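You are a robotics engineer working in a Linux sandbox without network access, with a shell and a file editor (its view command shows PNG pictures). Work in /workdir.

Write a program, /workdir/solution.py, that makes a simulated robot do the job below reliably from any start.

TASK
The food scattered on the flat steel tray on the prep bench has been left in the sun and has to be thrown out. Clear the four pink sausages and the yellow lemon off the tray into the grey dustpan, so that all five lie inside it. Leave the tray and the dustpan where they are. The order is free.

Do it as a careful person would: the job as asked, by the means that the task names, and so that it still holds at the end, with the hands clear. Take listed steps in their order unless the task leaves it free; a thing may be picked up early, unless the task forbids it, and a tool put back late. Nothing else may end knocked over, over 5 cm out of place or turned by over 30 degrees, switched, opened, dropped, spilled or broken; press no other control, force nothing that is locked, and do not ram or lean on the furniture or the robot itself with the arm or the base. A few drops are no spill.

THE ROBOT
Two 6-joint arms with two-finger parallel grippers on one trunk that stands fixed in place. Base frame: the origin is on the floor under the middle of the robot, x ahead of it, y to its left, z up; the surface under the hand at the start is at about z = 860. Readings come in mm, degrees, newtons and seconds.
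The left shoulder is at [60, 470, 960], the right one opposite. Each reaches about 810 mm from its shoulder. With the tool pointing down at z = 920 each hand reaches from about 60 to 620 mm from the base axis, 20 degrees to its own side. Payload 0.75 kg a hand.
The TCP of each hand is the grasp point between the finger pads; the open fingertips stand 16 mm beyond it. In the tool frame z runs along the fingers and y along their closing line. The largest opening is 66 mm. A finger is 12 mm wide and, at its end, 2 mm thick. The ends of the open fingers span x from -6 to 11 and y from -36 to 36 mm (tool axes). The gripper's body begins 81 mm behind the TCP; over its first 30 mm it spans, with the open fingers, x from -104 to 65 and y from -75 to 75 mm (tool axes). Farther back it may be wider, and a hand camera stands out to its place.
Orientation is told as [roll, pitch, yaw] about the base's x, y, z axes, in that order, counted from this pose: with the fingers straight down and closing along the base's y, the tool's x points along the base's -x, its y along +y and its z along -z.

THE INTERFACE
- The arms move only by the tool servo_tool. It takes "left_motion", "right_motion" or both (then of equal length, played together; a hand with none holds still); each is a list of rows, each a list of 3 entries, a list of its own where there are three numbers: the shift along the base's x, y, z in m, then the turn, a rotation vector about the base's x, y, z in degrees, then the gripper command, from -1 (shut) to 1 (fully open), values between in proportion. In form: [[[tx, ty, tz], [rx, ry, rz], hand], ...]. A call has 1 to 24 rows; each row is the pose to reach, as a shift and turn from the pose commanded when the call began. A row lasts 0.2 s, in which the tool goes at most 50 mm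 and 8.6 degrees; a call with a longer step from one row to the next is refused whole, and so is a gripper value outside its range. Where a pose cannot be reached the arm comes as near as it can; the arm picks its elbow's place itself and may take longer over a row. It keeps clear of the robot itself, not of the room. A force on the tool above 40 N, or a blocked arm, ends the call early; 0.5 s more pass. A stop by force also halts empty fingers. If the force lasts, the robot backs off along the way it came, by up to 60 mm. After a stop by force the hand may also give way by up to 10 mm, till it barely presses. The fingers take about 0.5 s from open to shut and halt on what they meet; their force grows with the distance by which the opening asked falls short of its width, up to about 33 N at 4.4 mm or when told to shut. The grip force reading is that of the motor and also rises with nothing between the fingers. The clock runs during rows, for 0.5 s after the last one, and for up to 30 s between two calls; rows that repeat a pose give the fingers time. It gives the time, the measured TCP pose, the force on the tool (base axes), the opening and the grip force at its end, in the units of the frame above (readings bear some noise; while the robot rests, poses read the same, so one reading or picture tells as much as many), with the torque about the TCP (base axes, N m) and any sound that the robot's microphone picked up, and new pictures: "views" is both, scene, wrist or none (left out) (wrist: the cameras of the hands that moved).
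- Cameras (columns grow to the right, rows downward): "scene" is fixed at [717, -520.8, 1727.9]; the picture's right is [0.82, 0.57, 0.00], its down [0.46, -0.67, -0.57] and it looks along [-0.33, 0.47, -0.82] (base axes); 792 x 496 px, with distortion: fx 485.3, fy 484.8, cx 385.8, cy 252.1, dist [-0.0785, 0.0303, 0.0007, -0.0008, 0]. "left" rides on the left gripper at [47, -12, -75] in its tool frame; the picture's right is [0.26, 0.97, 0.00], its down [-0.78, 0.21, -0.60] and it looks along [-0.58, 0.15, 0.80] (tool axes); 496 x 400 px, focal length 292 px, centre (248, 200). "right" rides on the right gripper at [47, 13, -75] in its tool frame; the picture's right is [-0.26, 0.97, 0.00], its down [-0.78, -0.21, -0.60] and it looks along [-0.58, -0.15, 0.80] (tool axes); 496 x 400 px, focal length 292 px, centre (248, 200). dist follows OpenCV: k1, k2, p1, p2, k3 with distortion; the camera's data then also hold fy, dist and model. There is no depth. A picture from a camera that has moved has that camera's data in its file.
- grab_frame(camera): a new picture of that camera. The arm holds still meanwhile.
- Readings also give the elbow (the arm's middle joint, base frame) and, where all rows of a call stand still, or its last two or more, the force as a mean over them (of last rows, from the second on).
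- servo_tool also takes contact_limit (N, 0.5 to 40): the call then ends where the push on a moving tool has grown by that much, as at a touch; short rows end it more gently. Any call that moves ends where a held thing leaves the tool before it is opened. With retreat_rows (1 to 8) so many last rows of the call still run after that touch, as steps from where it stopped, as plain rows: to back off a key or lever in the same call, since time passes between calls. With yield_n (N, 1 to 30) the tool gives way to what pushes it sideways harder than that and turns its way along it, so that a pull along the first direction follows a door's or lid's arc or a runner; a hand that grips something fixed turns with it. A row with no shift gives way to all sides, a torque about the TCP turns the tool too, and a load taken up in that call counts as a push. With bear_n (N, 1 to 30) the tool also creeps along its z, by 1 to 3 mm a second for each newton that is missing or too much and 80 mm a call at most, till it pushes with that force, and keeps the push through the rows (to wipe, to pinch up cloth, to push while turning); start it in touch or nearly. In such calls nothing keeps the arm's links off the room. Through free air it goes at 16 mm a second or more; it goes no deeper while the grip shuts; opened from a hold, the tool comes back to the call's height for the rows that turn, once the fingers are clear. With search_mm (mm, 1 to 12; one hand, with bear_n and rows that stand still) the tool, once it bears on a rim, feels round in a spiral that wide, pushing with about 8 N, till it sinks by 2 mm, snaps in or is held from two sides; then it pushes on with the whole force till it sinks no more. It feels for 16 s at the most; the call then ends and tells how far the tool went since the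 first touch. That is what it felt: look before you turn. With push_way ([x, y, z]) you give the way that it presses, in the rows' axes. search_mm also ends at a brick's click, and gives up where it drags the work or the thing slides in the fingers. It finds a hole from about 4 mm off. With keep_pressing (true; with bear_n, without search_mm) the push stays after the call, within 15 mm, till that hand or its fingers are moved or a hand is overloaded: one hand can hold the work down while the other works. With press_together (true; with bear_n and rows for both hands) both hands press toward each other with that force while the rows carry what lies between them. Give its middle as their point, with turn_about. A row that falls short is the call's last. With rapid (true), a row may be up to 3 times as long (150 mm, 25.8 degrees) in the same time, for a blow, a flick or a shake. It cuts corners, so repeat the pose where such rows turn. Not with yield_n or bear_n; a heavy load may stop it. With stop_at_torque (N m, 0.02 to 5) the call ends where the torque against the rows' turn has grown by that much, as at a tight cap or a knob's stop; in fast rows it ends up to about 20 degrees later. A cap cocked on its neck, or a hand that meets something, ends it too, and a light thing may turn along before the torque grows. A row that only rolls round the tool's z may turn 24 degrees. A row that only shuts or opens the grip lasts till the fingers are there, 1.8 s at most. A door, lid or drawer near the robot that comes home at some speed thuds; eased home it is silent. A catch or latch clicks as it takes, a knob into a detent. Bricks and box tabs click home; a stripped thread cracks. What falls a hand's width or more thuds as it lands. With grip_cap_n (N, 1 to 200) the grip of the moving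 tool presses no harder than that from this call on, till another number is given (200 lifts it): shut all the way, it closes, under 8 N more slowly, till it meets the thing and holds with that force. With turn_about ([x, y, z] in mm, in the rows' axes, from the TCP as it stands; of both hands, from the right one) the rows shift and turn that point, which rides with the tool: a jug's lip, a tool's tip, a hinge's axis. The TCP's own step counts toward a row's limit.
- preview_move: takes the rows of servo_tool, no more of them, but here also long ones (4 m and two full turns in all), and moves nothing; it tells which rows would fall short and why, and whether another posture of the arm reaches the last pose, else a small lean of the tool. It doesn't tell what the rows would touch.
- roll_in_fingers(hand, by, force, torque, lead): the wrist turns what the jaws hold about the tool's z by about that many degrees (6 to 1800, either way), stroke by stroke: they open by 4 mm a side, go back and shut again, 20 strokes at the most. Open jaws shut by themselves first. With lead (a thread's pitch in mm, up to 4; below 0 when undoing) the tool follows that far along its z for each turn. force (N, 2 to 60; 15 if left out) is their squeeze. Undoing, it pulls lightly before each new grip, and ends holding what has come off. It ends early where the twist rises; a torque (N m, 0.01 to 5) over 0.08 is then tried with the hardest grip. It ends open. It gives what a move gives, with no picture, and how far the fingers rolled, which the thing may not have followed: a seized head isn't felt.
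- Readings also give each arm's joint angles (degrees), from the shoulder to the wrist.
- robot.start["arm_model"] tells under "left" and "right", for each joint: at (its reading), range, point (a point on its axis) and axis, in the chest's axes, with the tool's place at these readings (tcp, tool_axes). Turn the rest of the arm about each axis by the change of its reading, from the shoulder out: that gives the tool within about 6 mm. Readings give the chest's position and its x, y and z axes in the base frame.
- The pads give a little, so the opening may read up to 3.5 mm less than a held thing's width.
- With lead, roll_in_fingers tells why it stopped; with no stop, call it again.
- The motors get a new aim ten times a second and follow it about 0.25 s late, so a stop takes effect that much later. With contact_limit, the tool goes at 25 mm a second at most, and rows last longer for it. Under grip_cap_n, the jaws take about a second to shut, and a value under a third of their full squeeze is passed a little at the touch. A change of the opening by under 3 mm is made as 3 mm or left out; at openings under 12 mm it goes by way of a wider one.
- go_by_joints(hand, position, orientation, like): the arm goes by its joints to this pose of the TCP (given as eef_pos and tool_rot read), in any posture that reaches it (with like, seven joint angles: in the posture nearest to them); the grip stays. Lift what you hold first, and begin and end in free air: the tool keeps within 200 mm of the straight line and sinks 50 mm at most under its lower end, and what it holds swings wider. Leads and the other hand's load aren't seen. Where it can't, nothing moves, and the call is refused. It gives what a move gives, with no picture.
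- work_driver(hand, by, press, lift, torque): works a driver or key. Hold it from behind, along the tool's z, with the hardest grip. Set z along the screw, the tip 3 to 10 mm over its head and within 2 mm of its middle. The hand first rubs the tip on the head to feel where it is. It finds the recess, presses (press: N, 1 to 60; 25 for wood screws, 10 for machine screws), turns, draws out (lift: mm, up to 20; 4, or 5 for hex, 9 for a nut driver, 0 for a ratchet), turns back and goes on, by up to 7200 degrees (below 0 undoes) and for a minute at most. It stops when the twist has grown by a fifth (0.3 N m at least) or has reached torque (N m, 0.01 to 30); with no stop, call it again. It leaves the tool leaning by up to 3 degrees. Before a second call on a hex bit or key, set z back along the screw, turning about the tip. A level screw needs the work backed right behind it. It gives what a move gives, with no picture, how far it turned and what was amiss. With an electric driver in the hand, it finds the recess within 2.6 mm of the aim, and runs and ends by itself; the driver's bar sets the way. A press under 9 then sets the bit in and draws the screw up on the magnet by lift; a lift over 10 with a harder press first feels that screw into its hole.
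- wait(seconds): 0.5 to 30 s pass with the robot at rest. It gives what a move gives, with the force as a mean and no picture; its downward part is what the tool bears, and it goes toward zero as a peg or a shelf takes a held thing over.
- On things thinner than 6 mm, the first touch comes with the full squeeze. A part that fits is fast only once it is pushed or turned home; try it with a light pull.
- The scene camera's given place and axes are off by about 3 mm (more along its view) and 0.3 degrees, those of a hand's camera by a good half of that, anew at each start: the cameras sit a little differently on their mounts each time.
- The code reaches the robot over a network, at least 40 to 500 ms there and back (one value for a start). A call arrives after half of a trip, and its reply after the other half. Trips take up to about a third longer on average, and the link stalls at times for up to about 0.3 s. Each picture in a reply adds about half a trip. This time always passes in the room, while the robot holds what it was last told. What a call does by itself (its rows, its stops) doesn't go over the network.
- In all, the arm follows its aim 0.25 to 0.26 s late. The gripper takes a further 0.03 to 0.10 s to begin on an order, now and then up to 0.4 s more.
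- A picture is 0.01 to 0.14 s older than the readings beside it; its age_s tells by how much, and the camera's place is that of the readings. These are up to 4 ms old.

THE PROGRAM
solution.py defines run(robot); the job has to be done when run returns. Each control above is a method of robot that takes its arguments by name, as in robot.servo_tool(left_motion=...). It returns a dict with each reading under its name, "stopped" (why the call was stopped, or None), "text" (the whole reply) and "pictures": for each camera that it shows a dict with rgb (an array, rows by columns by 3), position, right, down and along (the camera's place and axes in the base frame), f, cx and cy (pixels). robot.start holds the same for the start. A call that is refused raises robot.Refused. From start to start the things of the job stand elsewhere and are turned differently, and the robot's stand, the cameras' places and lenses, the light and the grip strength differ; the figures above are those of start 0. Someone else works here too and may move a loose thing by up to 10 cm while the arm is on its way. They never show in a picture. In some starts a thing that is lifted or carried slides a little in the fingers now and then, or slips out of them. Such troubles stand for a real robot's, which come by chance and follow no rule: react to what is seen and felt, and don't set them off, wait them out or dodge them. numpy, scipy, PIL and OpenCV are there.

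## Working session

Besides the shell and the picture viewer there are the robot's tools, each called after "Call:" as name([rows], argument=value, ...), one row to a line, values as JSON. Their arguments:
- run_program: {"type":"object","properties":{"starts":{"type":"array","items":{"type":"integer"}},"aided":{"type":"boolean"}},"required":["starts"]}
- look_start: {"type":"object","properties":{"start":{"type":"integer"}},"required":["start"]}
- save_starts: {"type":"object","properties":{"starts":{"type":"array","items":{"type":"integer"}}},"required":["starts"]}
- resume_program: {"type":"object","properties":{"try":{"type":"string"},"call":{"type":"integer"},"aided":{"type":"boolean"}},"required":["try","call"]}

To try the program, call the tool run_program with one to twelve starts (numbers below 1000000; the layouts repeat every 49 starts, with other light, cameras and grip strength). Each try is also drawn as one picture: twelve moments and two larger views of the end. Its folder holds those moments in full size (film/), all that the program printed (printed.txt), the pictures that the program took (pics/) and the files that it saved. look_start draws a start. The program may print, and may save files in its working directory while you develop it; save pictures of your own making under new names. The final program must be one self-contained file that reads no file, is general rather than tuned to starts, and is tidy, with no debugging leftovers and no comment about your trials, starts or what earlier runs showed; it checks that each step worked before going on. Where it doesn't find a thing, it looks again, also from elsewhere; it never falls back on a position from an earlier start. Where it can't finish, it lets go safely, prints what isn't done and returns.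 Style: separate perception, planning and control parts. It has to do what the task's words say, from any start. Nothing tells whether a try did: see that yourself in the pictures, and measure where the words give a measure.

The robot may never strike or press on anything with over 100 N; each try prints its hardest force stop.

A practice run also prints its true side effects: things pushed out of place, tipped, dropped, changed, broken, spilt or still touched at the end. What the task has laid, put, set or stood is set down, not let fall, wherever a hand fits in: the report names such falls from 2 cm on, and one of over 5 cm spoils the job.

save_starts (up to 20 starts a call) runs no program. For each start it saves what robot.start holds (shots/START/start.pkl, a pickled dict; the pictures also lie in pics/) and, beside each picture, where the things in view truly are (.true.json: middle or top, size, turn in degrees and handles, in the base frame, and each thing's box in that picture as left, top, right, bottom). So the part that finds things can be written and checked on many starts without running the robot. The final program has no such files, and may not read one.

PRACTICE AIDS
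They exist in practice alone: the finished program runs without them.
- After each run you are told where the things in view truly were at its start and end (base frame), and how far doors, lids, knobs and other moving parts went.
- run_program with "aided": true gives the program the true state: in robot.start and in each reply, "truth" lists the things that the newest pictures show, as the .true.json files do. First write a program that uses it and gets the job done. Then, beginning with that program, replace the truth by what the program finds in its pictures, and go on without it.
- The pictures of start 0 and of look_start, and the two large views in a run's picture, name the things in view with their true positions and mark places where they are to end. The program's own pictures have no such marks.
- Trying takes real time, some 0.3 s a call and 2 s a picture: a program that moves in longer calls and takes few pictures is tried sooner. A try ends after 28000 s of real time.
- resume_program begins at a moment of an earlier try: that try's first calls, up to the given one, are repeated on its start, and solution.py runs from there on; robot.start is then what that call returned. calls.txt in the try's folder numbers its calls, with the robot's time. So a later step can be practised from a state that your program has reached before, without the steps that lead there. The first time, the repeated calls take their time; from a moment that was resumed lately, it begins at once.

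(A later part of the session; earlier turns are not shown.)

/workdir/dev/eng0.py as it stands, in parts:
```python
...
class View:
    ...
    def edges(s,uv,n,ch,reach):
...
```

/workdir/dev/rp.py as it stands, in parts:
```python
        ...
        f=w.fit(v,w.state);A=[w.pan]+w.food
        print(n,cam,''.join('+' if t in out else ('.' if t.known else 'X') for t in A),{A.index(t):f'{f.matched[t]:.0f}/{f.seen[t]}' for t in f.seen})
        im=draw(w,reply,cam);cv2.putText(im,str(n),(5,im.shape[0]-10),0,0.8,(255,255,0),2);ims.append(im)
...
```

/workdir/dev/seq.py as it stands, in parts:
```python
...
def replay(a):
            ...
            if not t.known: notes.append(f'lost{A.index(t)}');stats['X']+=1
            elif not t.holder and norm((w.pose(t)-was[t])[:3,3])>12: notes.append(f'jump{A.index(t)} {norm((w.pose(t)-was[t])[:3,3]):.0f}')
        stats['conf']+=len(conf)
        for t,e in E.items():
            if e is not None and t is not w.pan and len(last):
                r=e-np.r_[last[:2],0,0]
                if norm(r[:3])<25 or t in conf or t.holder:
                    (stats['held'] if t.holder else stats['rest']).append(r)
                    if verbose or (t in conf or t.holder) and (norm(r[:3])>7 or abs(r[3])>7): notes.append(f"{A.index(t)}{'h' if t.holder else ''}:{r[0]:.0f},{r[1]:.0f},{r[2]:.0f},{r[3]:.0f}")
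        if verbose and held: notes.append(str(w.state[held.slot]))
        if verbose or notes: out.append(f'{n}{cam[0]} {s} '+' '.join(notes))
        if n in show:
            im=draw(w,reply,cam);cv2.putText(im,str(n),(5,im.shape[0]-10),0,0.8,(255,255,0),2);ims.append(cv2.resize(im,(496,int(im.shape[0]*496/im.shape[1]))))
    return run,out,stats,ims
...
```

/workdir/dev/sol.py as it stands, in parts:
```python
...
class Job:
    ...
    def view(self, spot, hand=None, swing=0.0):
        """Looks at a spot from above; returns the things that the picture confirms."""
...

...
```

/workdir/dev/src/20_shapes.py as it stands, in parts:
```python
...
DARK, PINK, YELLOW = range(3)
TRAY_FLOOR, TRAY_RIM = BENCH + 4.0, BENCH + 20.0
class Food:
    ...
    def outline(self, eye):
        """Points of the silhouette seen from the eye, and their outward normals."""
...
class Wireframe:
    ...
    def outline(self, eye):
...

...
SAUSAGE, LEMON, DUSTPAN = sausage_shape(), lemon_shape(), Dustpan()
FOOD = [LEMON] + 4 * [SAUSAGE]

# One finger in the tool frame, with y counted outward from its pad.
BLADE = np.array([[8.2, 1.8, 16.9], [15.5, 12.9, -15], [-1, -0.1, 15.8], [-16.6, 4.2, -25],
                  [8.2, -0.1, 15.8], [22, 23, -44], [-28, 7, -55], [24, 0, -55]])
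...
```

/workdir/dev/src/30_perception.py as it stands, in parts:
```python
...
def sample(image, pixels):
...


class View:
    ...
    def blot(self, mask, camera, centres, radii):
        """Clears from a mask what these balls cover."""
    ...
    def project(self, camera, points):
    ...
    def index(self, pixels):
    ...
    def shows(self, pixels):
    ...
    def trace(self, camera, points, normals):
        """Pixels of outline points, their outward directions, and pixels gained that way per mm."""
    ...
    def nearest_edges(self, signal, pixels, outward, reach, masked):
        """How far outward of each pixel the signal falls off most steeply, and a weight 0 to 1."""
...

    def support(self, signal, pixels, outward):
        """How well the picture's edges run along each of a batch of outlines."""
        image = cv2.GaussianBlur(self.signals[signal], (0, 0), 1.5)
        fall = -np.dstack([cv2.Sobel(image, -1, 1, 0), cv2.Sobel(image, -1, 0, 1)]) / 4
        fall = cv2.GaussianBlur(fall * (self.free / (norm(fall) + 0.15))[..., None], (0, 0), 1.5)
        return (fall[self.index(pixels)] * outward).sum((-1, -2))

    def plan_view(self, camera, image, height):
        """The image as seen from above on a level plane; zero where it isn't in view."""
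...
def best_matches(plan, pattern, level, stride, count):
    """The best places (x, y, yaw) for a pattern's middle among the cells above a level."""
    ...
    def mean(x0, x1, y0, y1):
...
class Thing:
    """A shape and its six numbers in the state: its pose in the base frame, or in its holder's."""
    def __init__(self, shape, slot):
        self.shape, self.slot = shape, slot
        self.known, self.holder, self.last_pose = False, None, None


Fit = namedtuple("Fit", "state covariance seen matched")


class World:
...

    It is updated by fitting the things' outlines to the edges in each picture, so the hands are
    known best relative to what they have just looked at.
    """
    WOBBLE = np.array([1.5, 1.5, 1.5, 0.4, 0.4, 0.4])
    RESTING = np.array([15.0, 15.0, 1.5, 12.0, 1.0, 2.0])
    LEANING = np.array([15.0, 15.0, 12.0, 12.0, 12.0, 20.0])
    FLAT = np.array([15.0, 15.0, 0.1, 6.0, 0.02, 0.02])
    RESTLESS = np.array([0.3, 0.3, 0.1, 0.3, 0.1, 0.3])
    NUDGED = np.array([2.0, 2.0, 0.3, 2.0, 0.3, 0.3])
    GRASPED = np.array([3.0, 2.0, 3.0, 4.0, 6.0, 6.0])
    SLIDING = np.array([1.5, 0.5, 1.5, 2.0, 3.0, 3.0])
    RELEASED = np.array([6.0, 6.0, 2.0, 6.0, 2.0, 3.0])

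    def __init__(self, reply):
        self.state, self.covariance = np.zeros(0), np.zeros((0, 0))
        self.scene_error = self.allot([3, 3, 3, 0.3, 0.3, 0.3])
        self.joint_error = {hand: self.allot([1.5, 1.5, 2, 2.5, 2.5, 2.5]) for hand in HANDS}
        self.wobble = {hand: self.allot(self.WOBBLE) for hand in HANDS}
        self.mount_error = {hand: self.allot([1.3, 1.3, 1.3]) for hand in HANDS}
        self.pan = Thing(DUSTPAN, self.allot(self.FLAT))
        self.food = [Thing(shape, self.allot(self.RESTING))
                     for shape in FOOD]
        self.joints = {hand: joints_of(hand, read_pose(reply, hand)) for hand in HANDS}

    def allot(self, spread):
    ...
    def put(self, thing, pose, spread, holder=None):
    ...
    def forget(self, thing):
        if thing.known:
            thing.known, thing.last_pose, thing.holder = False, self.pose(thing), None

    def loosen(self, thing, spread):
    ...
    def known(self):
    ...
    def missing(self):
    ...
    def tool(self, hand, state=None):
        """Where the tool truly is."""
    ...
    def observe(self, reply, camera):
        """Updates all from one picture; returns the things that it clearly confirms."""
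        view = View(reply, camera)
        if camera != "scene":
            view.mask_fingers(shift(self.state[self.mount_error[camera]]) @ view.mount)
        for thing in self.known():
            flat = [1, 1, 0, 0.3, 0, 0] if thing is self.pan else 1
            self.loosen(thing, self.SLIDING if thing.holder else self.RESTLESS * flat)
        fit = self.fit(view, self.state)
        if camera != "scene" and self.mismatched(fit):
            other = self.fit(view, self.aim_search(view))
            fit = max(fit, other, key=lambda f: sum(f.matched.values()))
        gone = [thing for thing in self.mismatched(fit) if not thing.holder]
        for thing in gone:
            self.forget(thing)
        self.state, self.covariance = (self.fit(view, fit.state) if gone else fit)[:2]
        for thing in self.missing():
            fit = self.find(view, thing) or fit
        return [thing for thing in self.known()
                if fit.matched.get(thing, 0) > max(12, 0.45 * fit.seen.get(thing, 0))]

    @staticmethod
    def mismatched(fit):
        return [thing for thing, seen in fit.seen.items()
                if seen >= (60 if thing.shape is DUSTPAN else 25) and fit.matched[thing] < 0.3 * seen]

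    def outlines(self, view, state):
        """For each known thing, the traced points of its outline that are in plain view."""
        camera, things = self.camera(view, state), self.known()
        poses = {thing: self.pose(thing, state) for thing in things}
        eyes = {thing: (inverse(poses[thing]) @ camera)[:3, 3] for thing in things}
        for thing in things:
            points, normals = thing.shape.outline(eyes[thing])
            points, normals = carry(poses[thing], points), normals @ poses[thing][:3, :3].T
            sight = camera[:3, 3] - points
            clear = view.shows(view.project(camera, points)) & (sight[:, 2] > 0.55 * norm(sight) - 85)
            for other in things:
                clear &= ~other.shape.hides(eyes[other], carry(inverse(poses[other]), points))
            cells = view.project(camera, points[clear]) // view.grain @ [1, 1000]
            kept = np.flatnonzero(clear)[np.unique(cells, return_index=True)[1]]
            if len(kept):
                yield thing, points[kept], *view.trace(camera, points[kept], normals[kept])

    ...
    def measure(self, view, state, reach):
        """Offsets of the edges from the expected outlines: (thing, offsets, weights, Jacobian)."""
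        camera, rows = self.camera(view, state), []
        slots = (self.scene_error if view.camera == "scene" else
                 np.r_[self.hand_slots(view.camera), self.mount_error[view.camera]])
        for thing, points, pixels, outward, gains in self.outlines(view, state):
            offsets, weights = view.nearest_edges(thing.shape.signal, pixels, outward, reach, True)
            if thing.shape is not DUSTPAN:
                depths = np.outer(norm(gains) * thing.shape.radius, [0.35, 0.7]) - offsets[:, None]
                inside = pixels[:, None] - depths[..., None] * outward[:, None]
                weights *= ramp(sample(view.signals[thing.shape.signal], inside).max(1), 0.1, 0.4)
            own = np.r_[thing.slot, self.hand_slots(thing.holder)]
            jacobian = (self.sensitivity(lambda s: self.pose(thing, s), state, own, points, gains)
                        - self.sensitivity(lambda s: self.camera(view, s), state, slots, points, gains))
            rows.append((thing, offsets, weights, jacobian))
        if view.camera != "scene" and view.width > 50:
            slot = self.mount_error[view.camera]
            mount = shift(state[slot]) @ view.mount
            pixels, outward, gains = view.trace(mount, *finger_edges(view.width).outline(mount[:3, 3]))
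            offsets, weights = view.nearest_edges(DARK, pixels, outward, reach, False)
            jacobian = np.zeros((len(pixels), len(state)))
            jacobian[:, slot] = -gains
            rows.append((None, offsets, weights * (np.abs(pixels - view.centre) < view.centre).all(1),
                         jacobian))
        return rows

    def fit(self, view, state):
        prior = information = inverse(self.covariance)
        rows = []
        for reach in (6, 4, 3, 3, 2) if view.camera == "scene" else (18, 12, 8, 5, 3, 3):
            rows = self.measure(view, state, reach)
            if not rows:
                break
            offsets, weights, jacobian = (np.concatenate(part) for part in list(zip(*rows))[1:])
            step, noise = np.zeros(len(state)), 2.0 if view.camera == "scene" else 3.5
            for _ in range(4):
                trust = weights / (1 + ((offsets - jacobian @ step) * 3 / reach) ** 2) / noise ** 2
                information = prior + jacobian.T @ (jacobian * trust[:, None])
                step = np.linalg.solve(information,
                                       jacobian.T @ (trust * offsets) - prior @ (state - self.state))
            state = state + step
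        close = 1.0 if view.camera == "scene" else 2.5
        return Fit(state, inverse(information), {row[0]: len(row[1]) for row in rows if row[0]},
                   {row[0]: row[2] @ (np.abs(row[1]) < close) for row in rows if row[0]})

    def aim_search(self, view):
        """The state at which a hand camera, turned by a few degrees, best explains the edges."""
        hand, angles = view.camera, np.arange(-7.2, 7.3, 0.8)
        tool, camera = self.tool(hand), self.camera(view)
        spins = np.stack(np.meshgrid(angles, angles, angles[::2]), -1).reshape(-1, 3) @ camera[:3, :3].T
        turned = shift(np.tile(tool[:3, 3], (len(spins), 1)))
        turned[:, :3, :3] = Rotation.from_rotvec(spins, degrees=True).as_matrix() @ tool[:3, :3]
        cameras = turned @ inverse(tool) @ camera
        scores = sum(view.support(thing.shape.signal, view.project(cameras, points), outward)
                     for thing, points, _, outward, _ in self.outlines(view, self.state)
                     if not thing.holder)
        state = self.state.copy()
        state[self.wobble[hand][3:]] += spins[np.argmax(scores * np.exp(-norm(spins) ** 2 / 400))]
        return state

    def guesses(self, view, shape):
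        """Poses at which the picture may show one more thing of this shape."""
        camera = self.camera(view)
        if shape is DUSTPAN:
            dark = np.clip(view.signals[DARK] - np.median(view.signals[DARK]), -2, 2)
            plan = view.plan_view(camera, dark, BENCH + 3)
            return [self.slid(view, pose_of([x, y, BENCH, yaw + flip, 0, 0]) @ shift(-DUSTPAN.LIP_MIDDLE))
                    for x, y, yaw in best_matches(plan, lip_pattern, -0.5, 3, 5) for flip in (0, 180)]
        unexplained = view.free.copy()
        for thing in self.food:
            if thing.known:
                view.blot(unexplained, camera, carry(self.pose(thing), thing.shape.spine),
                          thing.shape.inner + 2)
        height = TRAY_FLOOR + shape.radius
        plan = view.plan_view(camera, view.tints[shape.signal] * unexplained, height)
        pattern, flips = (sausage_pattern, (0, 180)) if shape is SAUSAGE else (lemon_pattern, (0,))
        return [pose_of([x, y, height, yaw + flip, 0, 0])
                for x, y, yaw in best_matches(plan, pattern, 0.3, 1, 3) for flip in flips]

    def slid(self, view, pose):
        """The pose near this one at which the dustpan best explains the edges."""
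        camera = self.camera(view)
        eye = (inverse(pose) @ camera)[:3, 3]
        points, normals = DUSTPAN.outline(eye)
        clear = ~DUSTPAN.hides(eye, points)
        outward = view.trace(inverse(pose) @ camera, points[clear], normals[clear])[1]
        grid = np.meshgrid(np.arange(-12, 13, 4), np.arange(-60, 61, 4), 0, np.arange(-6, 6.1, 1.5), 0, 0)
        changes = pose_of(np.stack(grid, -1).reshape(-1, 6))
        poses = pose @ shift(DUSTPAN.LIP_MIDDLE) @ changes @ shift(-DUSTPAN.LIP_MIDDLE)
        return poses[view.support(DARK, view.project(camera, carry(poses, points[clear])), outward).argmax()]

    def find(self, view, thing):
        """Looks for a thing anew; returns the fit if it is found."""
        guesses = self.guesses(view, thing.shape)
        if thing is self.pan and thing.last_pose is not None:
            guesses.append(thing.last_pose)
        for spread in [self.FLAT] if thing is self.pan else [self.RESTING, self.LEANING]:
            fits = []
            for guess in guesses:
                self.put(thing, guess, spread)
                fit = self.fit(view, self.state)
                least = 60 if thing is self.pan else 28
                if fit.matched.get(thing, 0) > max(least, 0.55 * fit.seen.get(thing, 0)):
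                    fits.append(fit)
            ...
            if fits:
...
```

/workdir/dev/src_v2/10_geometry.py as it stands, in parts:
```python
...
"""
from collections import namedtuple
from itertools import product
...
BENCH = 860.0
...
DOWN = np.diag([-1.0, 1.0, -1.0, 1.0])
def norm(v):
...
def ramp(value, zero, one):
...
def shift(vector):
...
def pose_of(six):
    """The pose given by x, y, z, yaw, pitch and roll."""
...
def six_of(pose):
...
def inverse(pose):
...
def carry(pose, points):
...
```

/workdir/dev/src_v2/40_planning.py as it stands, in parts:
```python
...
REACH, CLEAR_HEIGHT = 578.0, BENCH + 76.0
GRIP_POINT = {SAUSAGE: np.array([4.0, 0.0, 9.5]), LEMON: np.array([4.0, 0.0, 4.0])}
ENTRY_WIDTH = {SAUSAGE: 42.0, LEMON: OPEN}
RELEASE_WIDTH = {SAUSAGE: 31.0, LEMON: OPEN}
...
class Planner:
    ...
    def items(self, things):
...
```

View /workdir/dev/m0.png

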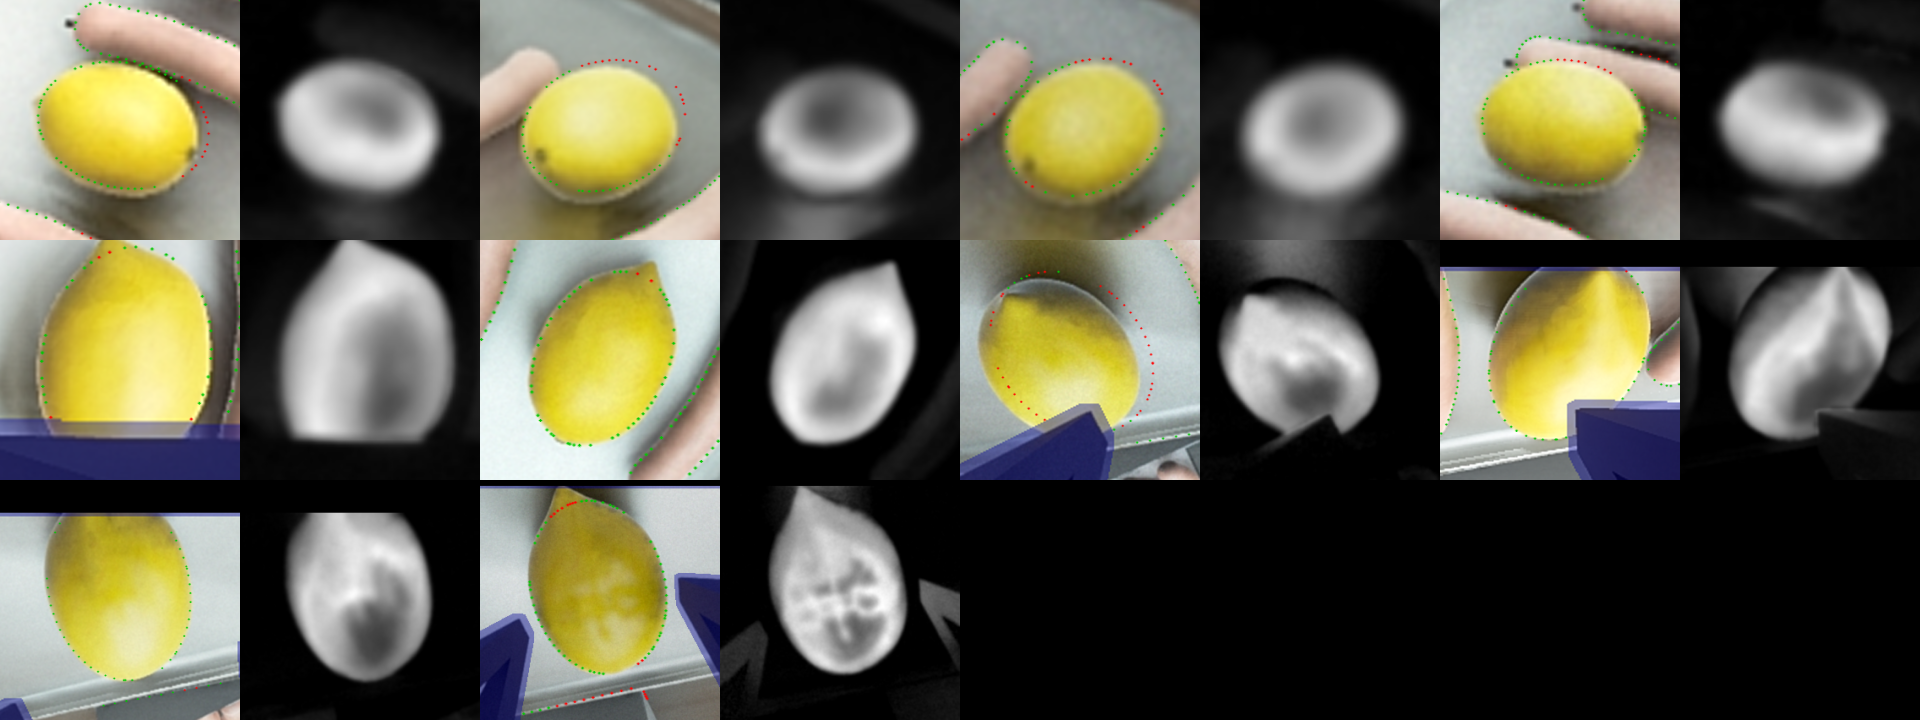

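```bash
cd /workdir/dev; python - <<'E'
p='src/30_perception.py';s=open(p).read()
s=s.replace('''        self.known, self.holder, self.last_pose = False, None, None


Fit = namedtuple("Fit", "state covariance seen matched")
''','''        self.known, self.verified, self.holder, self.last_pose = False, False, None, None


Edges = namedtuple("Edges", "thing offsets weights jacobian filled")
Match = namedtuple("Match", "seen matched filled", defaults=(0, 0, 0))
Fit = namedtuple("Fit", "state covariance matches")
''')
s=s.replace('''    RESTLESS = np.array([0.3, 0.3, 0.1, 0.3, 0.1, 0.3])
''','''    RESTLESS = {DUSTPAN: [0.3, 0.3, 0.0, 0.1, 0.0, 0.0], SAUSAGE: [0.4, 0.4, 0.1, 0.4, 0.1, 0.4],
                LEMON: [1.2, 1.2, 0.2, 5.0, 0.3, 0.0]}
''')
s=s.replace('''        self.food = [Thing(shape, self.allot(self.RESTING))
                     for shape in FOOD]''','''        self.food = [Thing(shape, self.allot(self.RESTING)) for shape in FOOD]''')
s=s.replace('''            thing.known, thing.last_pose, thing.holder = False, self.pose(thing), None
''','''            thing.last_pose = self.pose(thing)
            thing.known, thing.verified, thing.holder = False, False, None
''')
a=s.index('        for thing in self.known():\n            flat =');b=s.index('    def outlines(')
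s=s[:a]+'''        for thing in self.known():
            self.loosen(thing, self.SLIDING if thing.holder else self.RESTLESS[thing.shape])
        fit = self.fit(view, self.state)
        if camera != "scene" and self.doubtful(fit, 0.3):
            other = self.fit(view, self.aim_search(view))
            fit = max(fit, other, key=lambda f: sum(match.matched for match in f.matches.values()))
        gone = [thing for thing in self.doubtful(fit, 0.3)
                if not thing.holder and fit.matches[thing].filled < 0.5]
        for thing in gone:
            self.forget(thing)
        fit = self.fit(view, fit.state) if gone else fit
        self.state, self.covariance = fit[:2]
        for thing in self.missing() + self.doubtful(fit, 0.75):
            fit = self.find(view, thing, fit.matches[thing].matched if thing.known else 0) or fit
        confirmed = [thing for thing, match in fit.matches.items()
                     if match.matched > max(12, 0.45 * match.seen)]
        for thing in confirmed:
            thing.verified |= camera != "scene"
        return confirmed

    @staticmethod
    def doubtful(fit, share):
        """The things in view of whose outline less than this share was found."""
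        return [thing for thing, (seen, matched, _) in fit.matches.items()
                if seen >= (60 if thing.shape is DUSTPAN else 20) and matched < share * seen]

'''+s[b:]
s=s.replace('''        """Offsets of the edges from the expected outlines: (thing, offsets, weights, Jacobian)."""''','''        """How far the picture's edges lie from the outlines of the things and of the fingers."""''')
s=s.replace('''            if thing.shape is not DUSTPAN:
                depths =''','''            filled = 0
            if thing.shape is not DUSTPAN:
                depths =''')
s=s.replace('''                weights *= ramp(sample(view.signals[thing.shape.signal], inside).max(1), 0.1, 0.4)
''','''                colour = sample(view.signals[thing.shape.signal], inside).max(1)
                weights, filled = weights * ramp(colour, 0.1, 0.4), np.mean(colour > 0.5)
''')
s=s.replace("rows.append((thing, offsets, weights, jacobian))","rows.append(Edges(thing, offsets, weights, jacobian, filled))")
s=s.replace('''            rows.append((None, offsets, weights * (np.abs(pixels - view.centre) < view.centre).all(1),
                         jacobian))
''','''            weights *= (np.abs(pixels - view.centre) < view.centre).all(1)
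            rows.append(Edges(None, offsets, weights, jacobian, 0))
''')
s=s.replace("for part in list(zip(*rows))[1:])","for part in list(zip(*rows))[1:4])")
a=s.index('        return Fit(state, inverse(information), {row[0]');b=s.index('    def aim_search')
s=s[:a]+'''        matches = {row.thing: Match(len(row.offsets), row.weights @ (np.abs(row.offsets) < close),
                                    row.filled) for row in rows if row.thing}
        return Fit(state, inverse(information), defaultdict(Match, matches))

'''+s[b:]
a=s.index('    def guesses(');b=s.index('    def slid(')
s=s[:a]+'''    def dustpan_guesses(self, view):
        dark = np.clip(view.signals[DARK] - np.median(view.signals[DARK]), -2, 2)
        plan = view.plan_view(self.camera(view), dark, BENCH + 3)
        guesses = [pose_of([x, y, BENCH, yaw + flip, 0, 0]) @ shift(-DUSTPAN.LIP_MIDDLE)
                   for x, y, yaw in best_matches(plan, lip_pattern, -0.5, 3, 5) for flip in (0, 180)]
        earlier = [] if self.pan.last_pose is None else [self.pan.last_pose]
        return [self.slid(view, guess) for guess in guesses] + earlier

    def food_guesses(self, view, thing):
        """Poses at which the picture shows this thing's colour, where no other thing lies."""
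        camera, shape, unexplained = self.camera(view), thing.shape, view.free.copy()
        for other in self.food:
            if other.known and other is not thing:
                view.blot(unexplained, camera, carry(self.pose(other), other.shape.spine),
                          other.shape.inner + 2)
        height = TRAY_FLOOR + shape.radius
        plan = view.plan_view(camera, view.tints[shape.signal] * unexplained, height)
        pattern, flips = (sausage_pattern, (0, 180)) if shape is SAUSAGE else (lemon_pattern, (0,))
        guesses = [pose_of([x, y, height, yaw + flip, 0, 0])
                   for x, y, yaw in best_matches(plan, pattern, 0.3, 1, 3) for flip in flips]
        if not thing.known:
            return guesses
        pose = self.pose(thing)
        return ([guess for guess in guesses if norm((guess - pose)[:3, 3]) < 70]
                + [pose @ shift(along * X) for along in (-12, 12)])

    def held_guesses(self, view, thing):
        """The likeliest poses in the hand of a thing that has slid or swung between the fingers."""
        camera = inverse(self.tool(thing.holder) @ DOWN) @ self.camera(view)
        pose, pinch = pose_of(self.state[thing.slot]), shift(-GRIP_POINT[thing.shape])
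        guesses = [pinch @ pose_of([x, 0, z, 0, swing, 0]) @ inverse(pinch) @ pose
                   for x, z, swing in product((-8, 0, 8), (-8, 0), range(-30, 91, 10))]
        slopes = view.slopes(thing.shape.signal)

        def support(guess):
            eye = inverse(guess) @ camera
            pixels, outward, _ = view.trace(eye, *thing.shape.outline(eye[:3, 3]))
            return (slopes[view.index(pixels)] * outward).sum(-1).mean()

        return sorted(guesses, key=support)[-3:]

'''+s[b:]
s=s.replace('''    def support(self, signal, pixels, outward):
        """How well the picture's edges run along each of a batch of outlines."""
        image''','''    def slopes(self, signal):
        """For each pixel, the way in which the signal falls off nearby."""
        image''')
s=s.replace('''        fall = cv2.GaussianBlur(fall * (self.free / (norm(fall) + 0.15))[..., None], (0, 0), 1.5)
        return (fall[self.index(pixels)] * outward).sum((-1, -2))
''','''        return cv2.GaussianBlur(fall * (self.free / (norm(fall) + 0.15))[..., None], (0, 0), 1.5)

    def support(self, signal, pixels, outward):
        """How well the picture's edges run along each of a batch of outlines."""
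        return (self.slopes(signal)[self.index(pixels)] * outward).sum((-1, -2))
''')
a=s.index('    def find(')
s=s[:a]+'''    def find(self, view, thing, matched):
        """Looks for a thing anew; returns a fit that finds clearly more of its outline, if any."""
        if thing is self.pan:
            guesses, spreads = self.dustpan_guesses(view), [self.FLAT]
        elif thing.holder:
            guesses, spreads = self.held_guesses(view, thing), [self.GRASPED]
        else:
            guesses, spreads = self.food_guesses(view, thing), [self.RESTING, self.LEANING]
        least = max(60 if thing is self.pan else 24, 1.2 * matched + 4)
        before, fits = (self.state, self.covariance, thing.known), []
        for spread in spreads:
            for guess in [] if fits else guesses:
                self.state, self.covariance = self.state.copy(), self.covariance.copy()
                self.put(thing, guess, spread, thing.holder)
                fit = self.fit(view, self.state)
                if fit.matches[thing].matched > max(least, 0.55 * fit.matches[thing].seen):
                    fits.append(fit)
        if not fits:
            self.state, self.covariance, thing.known = before
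            return None
        fit = max(fits, key=lambda f: f.matches[thing].matched)
        self.state, self.covariance = fit[:2]
        return fit
'''
open(p,'w').write(s)
p='src/10_geometry.py';s=open(p).read()
s=s.replace("from collections import namedtuple","from collections import defaultdict, namedtuple");open(p,'w').write(s)
p='src/40_planning.py';s=open(p).read()
l='GRIP_POINT = {SAUSAGE: np.array([4.0, 0.0, 9.5]), LEMON: np.array([4.0, 0.0, 4.0])}\n'
s=s.replace(l,'');open(p,'w').write(s)
p='src/20_shapes.py';s=open(p).read()
s=s.replace('FOOD = [LEMON] + 4 * [SAUSAGE]\n','FOOD = [LEMON] + 4 * [SAUSAGE]\n\n# Where the axis of a held thing lies in the tool frame.\n'+l);open(p,'w').write(s)
s=open('rp.py').read()
s=s.replace("{A.index(t):f'{f.matched[t]:.0f}/{f.seen[t]}' for t in f.seen}","{A.index(t):f'{m.matched:.0f}/{m.seen} {m.filled:.1f}' for t,m in f.matches.items()}");open('rp.py','w').write(s)
s=open('seq.py').read()
s=s.replace("abs(r[3])>7)","abs(r[3])>(7 if t.shape is SAUSAGE else 14))");open('seq.py','w').write(s)
E
./build.sh; time python seq.py 012 014
```

```text
012_start0 lost 1 conf 184 cpu 25  | 21l .+..+. 4h:8,5,-4,-4 | 22l +..++. 4h:9,-2,-11,3 | 23l +..++. 4h:9,-1,-3,0 | 24l ...++. 4h:10,-1,-0,-1 | 25l +..++. jump4 35 4:8,-1,-0,-1 | 26l .++..+ 1:8,4,0,-8 2:9,2,1,0 5:7,3,1,-0 | 27l .++..+ 1:7,3,0,-8 2:8,2,1,0 5:7,3,1,-0 | 28l .++..+ 1:7,3,0,-8 2:8,2,1,-0 5:7,3,1,-0 | 29l .X...+ lost1 5:7,2,1,-0 | 30l .X+..+ 2:8,2,1,-0 5h:9,1,2,-3 | 31l .++..+ 1:7,3,-0,-12 2:8,2,1,-0 5h:10,2,1,-2 | 32l +..+++ 4:8,-1,-0,-1 5h:9,0,1,-1 | 33l +...++ 4:8,-1,-0,-1 5h:8,-1,0,-1 | 34l ....++ 4:8,-0,-0,-1 5h:9,-3,1,-4 | 66r ++++++ jump1 15 4:-14,10,1,14
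012_start14 lost 0 conf 157 cpu 18  | 2l +++.++ 5:11,-1,-0,-4 | 3r ++.+.+ jump5 12 | 16r ++..++ jump5 37 5:28,-2,-0,-9 | 17l ++++++ jump5 29 | 33r .++... 4h:4,2,14,-4 | 34r +..+.+ 4h:-0,9,14,15 | 35r +..+.+ 4h:0,8,14,15 | 36r ....++ 4h:-1,6,9,4 | 44l ..+... 2h:-1,1,8,-1 | 45l +.++.. 2h:-1,3,7,4 | 49l .+.... jump1 14
012_start7 lost 0 conf 157 cpu 22  | 1s ++++++ 1:1,4,-0,15 | 26r .+..++ jump1 13 | 41r .+...+ 5h:10,-0,-2,-1 | 42r +..+++ 5h:10,4,-2,-4 | 43r +.++.+ 5h:6,4,-7,-3 | 44r +...+. 5h:3,6,-11,1
012_start8 lost 0 conf 162 cpu 17 
014_start1 lost 0 conf 158 cpu 18 
014_start15 lost 0 conf 151 cpu 14  | 21r .+.+.+ 1:-5,4,-0,-16
014_start19 lost 0 conf 158 cpu 22  | 1s ++++XX 1:-4,-1,0,-15 | 2l +++.++ 2:8,-0,-0,-1 | 3r ++.+.+ 3:8,1,1,-1 | 17l .++.+. jump4 62 | 18l .++.+. 1:9,1,-2,8 | 19l .++.+. 1:8,1,-3,7 | 20l .++.+. 1:8,0,-3,6 | 22l ..+.+. 4h:9,-1,-2,-0 | 23l .++.+. 1:7,0,-3,3 4h:9,-0,-3,-1 | 24l +..++. 4h:10,-0,-1,1 | 25l +..++. 4h:8,-1,4,-1 | 26l ...++. 4h:8,0,-0,0
014_start2 lost 1 conf 161 cpu 19  | 6r .++..X lost5
014_start22 lost 0 conf 158 cpu 16  | 1s ++++++ 1:-8,14,-10,2 | 2l +++..+ jump1 16 | 56l ++++++ jump1 13
014_start3 lost 0 conf 165 cpu 23  | 1s +++++X 3:-137,7,-0,-89 4:-135,-9,-0,89 | 2l ++++.+ jump3 146 | 6r ....++ jump4 141 4:-25,6,0,-12 | 7r ++++++ jump4 25 | 35r +..+++ 5:2,-6,2,-8 | 57r ++++++ jump1 13
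held 255 mean [ 1.4  0.5 -0.2 -0.8] std [2.6 1.8 2.4 2.9] p95 [8.4 3.6 3.7 7.2]
rest 2675 mean [-0.   0.3  0.5 -0.5] std [4.2 1.8 0.8 3.4] p95 [4.2 3.3 1.8 6.3]
real	1m42.416s
user	3m12.465s
sys	0m1.432s
```

```bash
cd /workdir/dev; python seq.py -q 012_start14:16,33,34,49 012_start0:22,29,66 014_start22:54,55,56 012_start7:42,44; python seq.py -v 014_start22 | tail -11 | cut -c1-160
```

```text
012_start14 lost 0 conf 157 cpu 20 
012_start0 lost 1 conf 184 cpu 29 
014_start22 lost 0 conf 158 cpu 16 
012_start7 lost 0 conf 157 cpu 22 
held 105 mean [ 1.3  0.5  0.3 -0.9] std [3.4 2.1 3.4 3.4] p95 [9.3 4.  8.4 7.8]
rest 1108 mean [-0.3  0.6  0.6 -0.6] std [2.4 2.1 0.9 2.6] p95 [5.5 2.9 1.8 7.3]
49l ++.... 1:-2,-1,1,-3 2:-2,1,1,0 3:-2,1,1,1 4:-3,1,0,0 5:-2,1,2,1
50l .+.... 1:-2,-1,1,-2 2:-2,1,1,0 3:-2,1,1,1 4:-3,1,0,0 5:-2,1,2,1
51l .+.... 1h:-1,-1,0,-2 2:-2,1,1,0 3:-2,1,1,1 4:-3,1,0,0 5:-2,1,2,1 [-6.2  0.1 -4.3  0.1 10.3  0.9]
52l .+.... 1h:-0,0,1,-2 2:-2,1,1,0 3:-2,1,1,1 4:-3,1,0,0 5:-2,1,2,1 [-6.2  0.1 -4.1  0.2  9.1  0.9]
53l ++++++ 1h:-1,1,-2,0 2:-1,1,1,-0 3:-2,1,1,1 4:-2,1,1,0 5:-2,2,2,1 [-5.5 -0.1 -4.3  0.3  8.9  0.9]
54l ++.+++ 1h:-1,1,-1,0 2:-1,1,1,-0 3:-2,1,1,1 4:-2,1,1,0 5:-2,1,2,1 [-6.1 -0.2 -4.4  0.4  8.5  0.9]
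55l ++.+.+ 1h:-1,0,-1,0 2:-1,1,1,-0 3:-2,1,1,1 4:-2,1,1,0 5:-2,1,2,1 [-6.2 -0.4 -4.4  0.3  8.1  0.9]
56l ++++++ jump1 13 1:-2,2,2,-6 2:-1,1,1,-0 3:-2,0,1,1 4:-3,1,1,0 5:-2,1,2,1
57l ++++++ 1:-1,2,2,-7 2:-1,1,1,-0 3:-2,0,1,1 4:-3,1,1,0 5:-2,1,2,1
held 25 mean [ 0.7  0.1 -0.3 -0.1] std [1.  1.  0.9 1. ] p95 [2.2 1.6 1.8 2.2]
rest 260 mean [-1.3 -0.3  0.9 -0. ] std [0.9 1.6 0.9 1.9] p95 [2.5 2.5 1.8 4.6]
```

View /workdir/dev/m0.png

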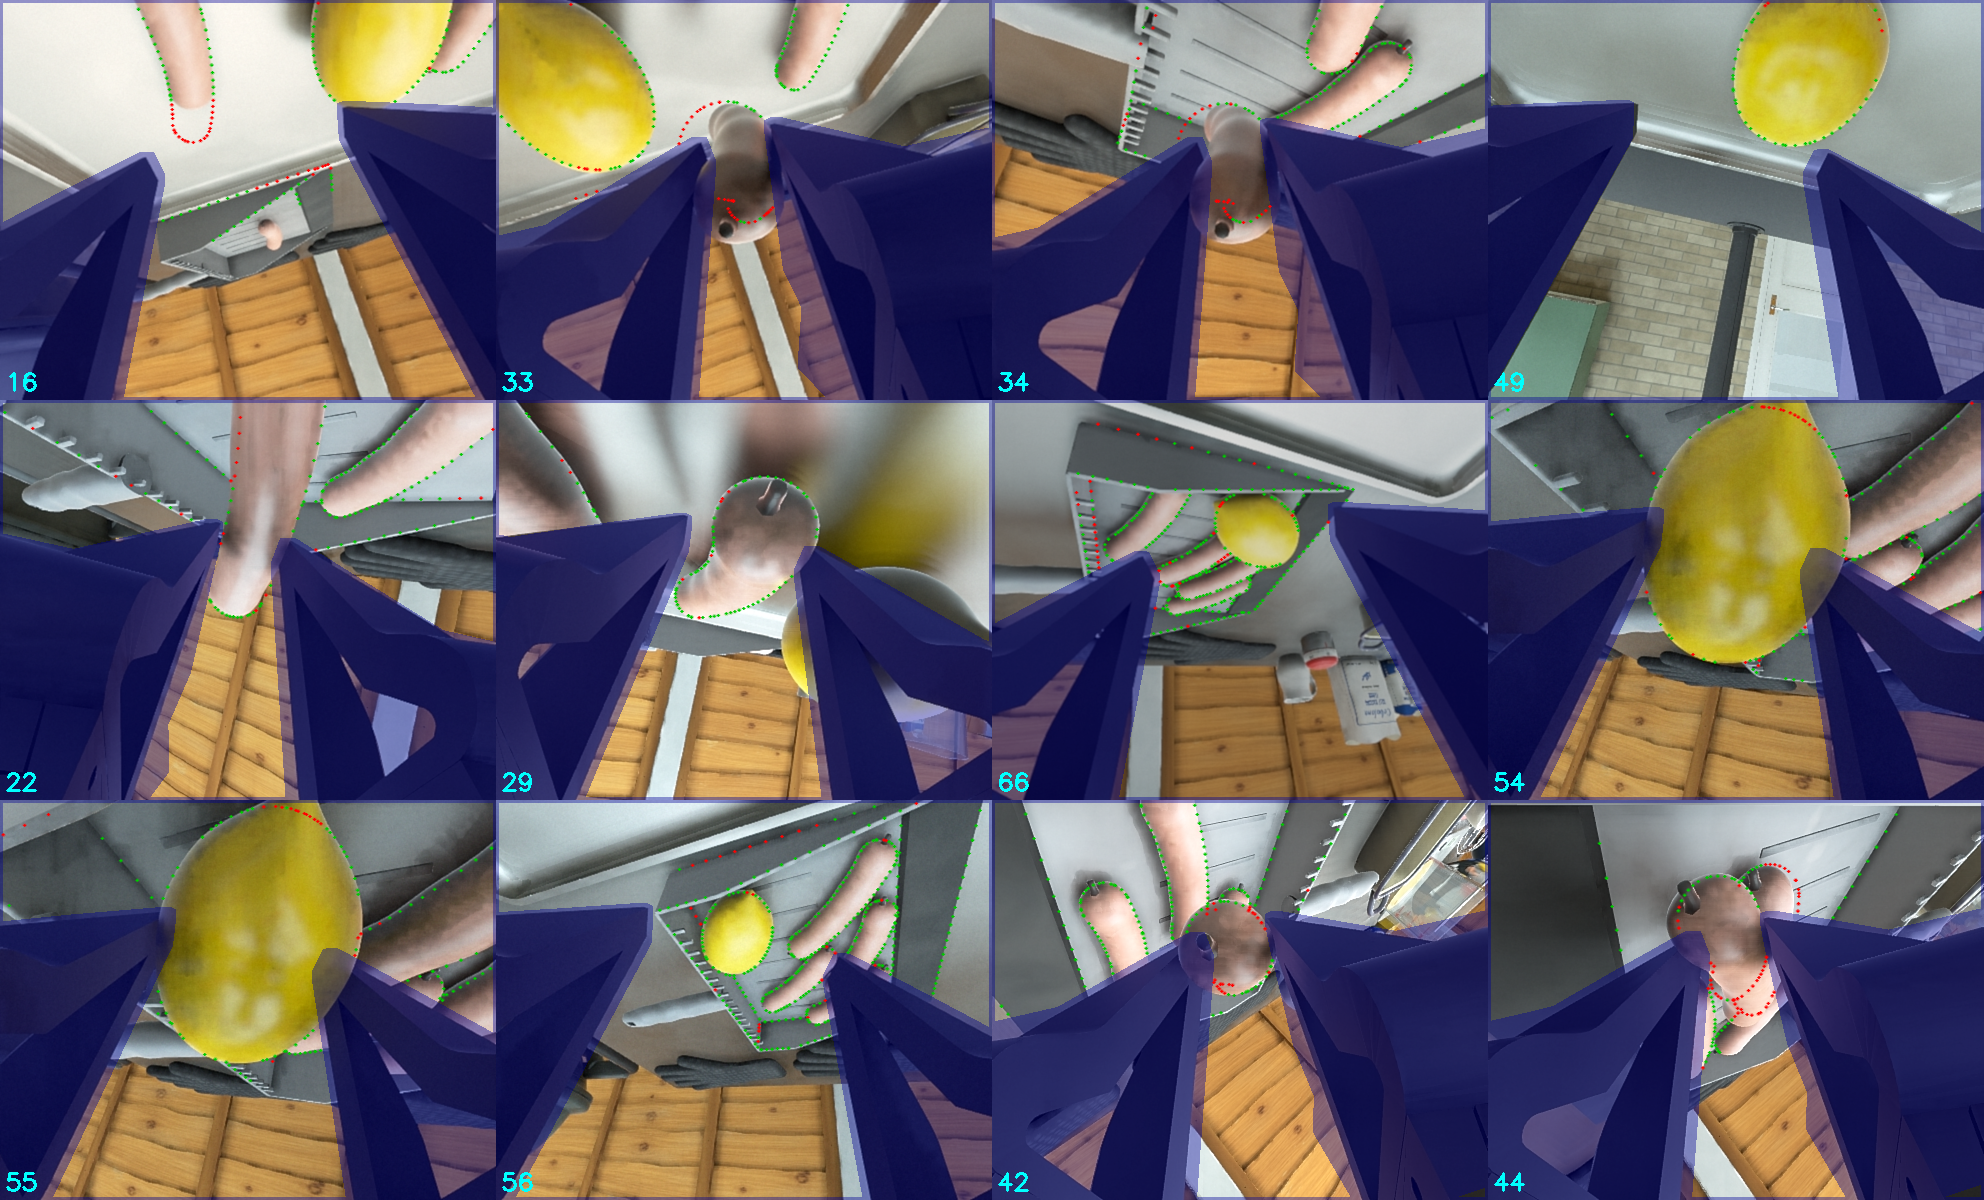

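```bash
cd /workdir/dev; python - <<'E'
p='src/30_perception.py';s=open(p).read()
def rep(a,b):
    global s
    assert a in s,a
    s=s.replace(a,b)
rep('''Edges = namedtuple("Edges", "thing offsets weights jacobian filled")
Match = namedtuple("Match", "seen matched filled", defaults=(0, 0, 0))
Fit = namedtuple("Fit", "state covariance matches")
''','''Edges = namedtuple("Edges", "thing offsets weights jacobian")


class Fit:
    """A state, with how many points of each outline are in view and how many lie on edges."""

    def __init__(self, state, covariance, edges, close):
        self.state, self.covariance, self.seen, self.matched = state, covariance, Counter(), Counter()
        for thing, offsets, weights, _ in edges:
            if thing:
                self.seen[thing], self.matched[thing] = len(offsets), weights @ (np.abs(offsets) < close)

    def evidence(self, thing):
        return 1.6 * self.matched[thing] - 0.6 * self.seen[thing]

    def doubtful(self, share):
        """The things in view of whose outline less than this share was found."""
        return [thing for thing, seen in self.seen.items()
                if seen >= (60 if thing.shape is DUSTPAN else 20) and self.matched[thing] < share * seen]

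    def confirmed(self):
        return [thing for thing, seen in self.seen.items() if self.matched[thing] > max(12, 0.45 * seen)]
''')
a=s.index('        if camera != "scene" and self.doubtful(fit, 0.3)');b=s.index('    def outlines(')
s=s[:a]+'''        if camera != "scene" and fit.doubtful(0.3):
            other = self.fit(view, self.aim_search(view))
            fit = max(fit, other, key=lambda fit: sum(fit.matched.values()))
        gone = [thing for thing in fit.doubtful(0.3) if self.absent(view, fit.state, thing)]
        for thing in gone:
            self.forget(thing)
        fit = self.fit(view, fit.state) if gone else fit
        self.state, self.covariance = fit.state, fit.covariance
        for thing in self.missing():
            fit = self.find(view, thing, fit)
        for thing in fit.doubtful(0.75):
            fit = self.find(view, thing, fit)
        for thing in fit.confirmed():
            thing.verified |= camera != "scene"
        return fit.confirmed()

    def absent(self, view, state, thing):
        """Whether a thing without edges also lacks its colour where its middle is in view."""
        if thing.holder or thing is self.pan:
            return not thing.holder
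        pixels = view.project(self.camera(view, state), carry(self.pose(thing, state), thing.shape.core))
        colour = sample(view.signals[thing.shape.signal], pixels[view.shows(pixels)])
        return len(colour) >= 3 and np.mean(colour > 0.5) < 0.4

'''+s[b:]
rep('''    def outlines(self, view, state):
        """For each known thing, the traced points of its outline that are in plain view."""''','''    def outlines(self, view, state, only=None):
        """For each known thing, the traced points of its outline that are in plain view."""''')
rep('''        for thing in things:
            points, normals = thing.shape.outline''','''        for thing in [only] if only else things:
            points, normals = thing.shape.outline''')
rep("            filled = 0\n","")
rep('''                colour = sample(view.signals[thing.shape.signal], inside).max(1)
                weights, filled = weights * ramp(colour, 0.1, 0.4), np.mean(colour > 0.5)
''','''                weights *= ramp(sample(view.signals[thing.shape.signal], inside).max(1), 0.1, 0.4)
''')
rep("jacobian, filled))","jacobian))");rep("jacobian, 0))","jacobian))");rep("list(zip(*rows))[1:4]","list(zip(*rows))[1:]")
a=s.index('        close = 1.0 if view');b=s.index('    def aim_search')
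s=s[:a]+'''        return Fit(state, inverse(information), rows, 1.0 if view.camera == "scene" else 2.5)

'''+s[b:]
rep("for along in (-12, 12)]","for along in (-28, -12, 12, 28)]")
a=s.index('        camera = inverse(self.tool(thing.holder) @ DOWN)');b=s.index('    def slid(')
s=s[:a]+'''        pose, pinch = pose_of(self.state[thing.slot]), shift(-GRIP_POINT[thing.shape])
        guesses = [pinch @ pose_of([x, 0, z, 0, swing, 0]) @ inverse(pinch) @ pose
                   for x, z, swing in product((-7, 0, 7), (-7, 0), range(-48, 91, 8))]

        def support(guess):
            state = self.state.copy()
            state[thing.slot] = six_of(guess)
            return sum((view.nearest_edges(thing.shape.signal, pixels, outward, 5, True)[1] - 0.5).sum()
                       for _, _, pixels, outward, _ in self.outlines(view, state, thing))

        return sorted(guesses, key=support)[-4:]

'''+s[b:]
rep('''    def slopes(self, signal):
        """For each pixel, the way in which the signal falls off nearby."""
        image''','''    def support(self, signal, pixels, outward):
        """How well the picture's edges run along each of a batch of outlines."""
        image''')
rep('''        return cv2.GaussianBlur(fall * (self.free / (norm(fall) + 0.15))[..., None], (0, 0), 1.5)

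    def support(self, signal, pixels, outward):
        """How well the picture's edges run along each of a batch of outlines."""
        return (self.slopes(signal)[self.index(pixels)] * outward).sum((-1, -2))
''','''        fall = cv2.GaussianBlur(fall * (self.free / (norm(fall) + 0.15))[..., None], (0, 0), 1.5)
        return (fall[self.index(pixels)] * outward).sum((-1, -2))
''')
a=s.index('    def find(')
s=s[:a]+'''    def find(self, view, thing, fit):
        """Tries new guesses at a thing; adopts and returns a clearly better fit, else the given one."""
        if thing is self.pan:
            guesses, spreads, least = self.dustpan_guesses(view), [self.FLAT], 60
        elif thing.holder:
            guesses, spreads, least = self.held_guesses(view, thing), [self.GRASPED], 14
        else:
            guesses, spreads, least = self.food_guesses(view, thing), [self.RESTING, self.LEANING], 24
        known, rivals = thing.known, []
        for spread in spreads:
            for guess in [] if rivals else guesses:
                self.state, self.covariance = fit.state.copy(), fit.covariance.copy()
                self.put(thing, guess, spread, thing.holder)
                rival = self.fit(view, self.state)
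                if (rival.matched[thing] > max(least, 0.55 * rival.seen[thing])
                        and rival.evidence(thing) > 1.1 * fit.evidence(thing) + 7):
                    rivals.append(rival)
        fit = max(rivals, key=lambda rival: rival.evidence(thing), default=fit)
        self.state, self.covariance, thing.known = fit.state, fit.covariance, known or bool(rivals)
        return fit
'''
open(p,'w').write(s)
p='src/10_geometry.py';s=open(p).read()
rep("import defaultdict, namedtuple","import Counter, namedtuple");open(p,'w').write(s)
s=open('rp.py').read()
rep("{A.index(t):f'{m.matched:.0f}/{m.seen} {m.filled:.1f}' for t,m in f.matches.items()}","{A.index(t):f'{f.matched[t]:.0f}/{f.seen[t]}' for t in f.seen}");open('rp.py','w').write(s)
E
./build.sh; time python seq.py 012_start14:16,33,34,35 012_start0:22,29,66,34 012_start7:41,42,43,44 012_start8 014
```

```text
012_start14 lost 0 conf 159 cpu 21  | 2l ++++.+ 5:-8,-0,-0,2 | 3r ++..++ 5:-8,-1,-0,2 | 16r ++.+.+ jump5 58 | 36r ...+.+ 3h:0,7,11,5 | 44l ..+... 2h:-1,1,7,-1 | 45l +.+.+. 2h:-1,3,7,4 | 49l .+.... jump1 14
012_start0 lost 0 conf 182 cpu 25  | 22l +..+.+ 5h:8,-2,-3,1 | 24l ...+.+ 5h:12,-2,-0,-1 | 25l +..+.+ jump5 35 5:7,-0,-0,-1 | 26l .++.+. 1:7,4,1,-7 2:9,2,1,0 4:7,3,1,-0 | 27l .++.+. 1:7,3,0,-7 2:8,2,1,0 4:8,3,1,-0 | 28l .++.+. 1:7,3,0,-7 2:8,2,1,-0 4:8,3,1,-0 | 29l ....+. 4:7,2,1,-0 | 30l ..+.+. 2:8,2,1,-0 4h:9,1,2,-3 | 31l .++.+. 2:8,2,1,-1 4h:10,2,1,-2 | 32l +...++ 4h:9,0,1,-1 5:8,-0,-0,-1 | 33l +...++ 4h:8,-1,0,-1 5:8,-0,-0,-1 | 34l ....++ 4h:18,-5,-2,-4 5:8,-0,-0,-1 | 65r .+...+ 5:-6,4,2,3 | 66r ++++++ jump1 15 jump5 15
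012_start7 lost 0 conf 158 cpu 26  | 1s ++++++ 1:1,4,-0,15 | 11r .+.++. 4:9,3,-4,0 | 43r +.++.+ 5h:-6,-0,-10,5
012_start8 lost 0 conf 163 cpu 24  | 1s ++++++ 1:-8,-6,-6,-11
014_start1 lost 0 conf 158 cpu 19  | 1s ++++++ 1:-4,-1,-6,-3
014_start15 lost 0 conf 151 cpu 16  | 21r .+.+.+ 1:-5,4,-0,-16
014_start19 lost 0 conf 155 cpu 16  | 1s ++++XX 1:-9,-7,-8,-12 | 2l +++.++ jump1 15 | 17l .++.+. jump4 62
014_start2 lost 1 conf 163 cpu 14  | 6r .++..X lost5 | 54r ++..++ 1h:-4,0,-5,-18 | 55r ++..++ 1h:-3,0,-5,-16 | 56r ++++++ 1h:-4,0,-6,-16
014_start22 lost 0 conf 158 cpu 19  | 1s ++++++ 1:-8,14,-10,2 | 2l +++..+ jump1 16 | 56l ++++++ jump1 13
014_start3 lost 0 conf 124 cpu 30  | 1s +++++X 2:4,-1,6,2 3:-136,18,-2,-88 4:-135,-9,-0,89 | 6r ....+. jump4 136 | 23r .+.... 5h:0,4,70,-0 | 24r +...+. 5h:-95,71,-43,3 | 25r ....+. 5h:-112,22,-9,13 | 26r +..... 5h:-113,22,-27,14 | 33r .+.... 2h:4,53,-0,1 | 34r +....+ 2h:-13,51,3,1 | 35r +....+ 2h:-13,51,3,1 | 36r +....+ 2h:-15,51,4,1 | 42l ...... 3h:-141,19,-6,-85 | 43l ...... 3h:-142,18,-5,-85 | 44l +.+.++ 3h:-144,-0,-11,-85 | 45l +.+.++ 3h:-136,41,25,82 | 46l +.+.++ 3h:-137,41,1,82 | 57r ++++++ jump1 13
held 255 mean [-3.4  2.  -0.2 -1.2] std [22.7  8.9  6.  12.1] p95 [10.6  5.2  5.5  8.5]
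rest 2637 mean [-0.4  0.4  0.6 -0.6] std [4.1 1.9 0.9 3.3] p95 [2.6 3.3 1.9 5.4]
real	1m53.539s
user	3m30.745s
sys	0m1.814s
```

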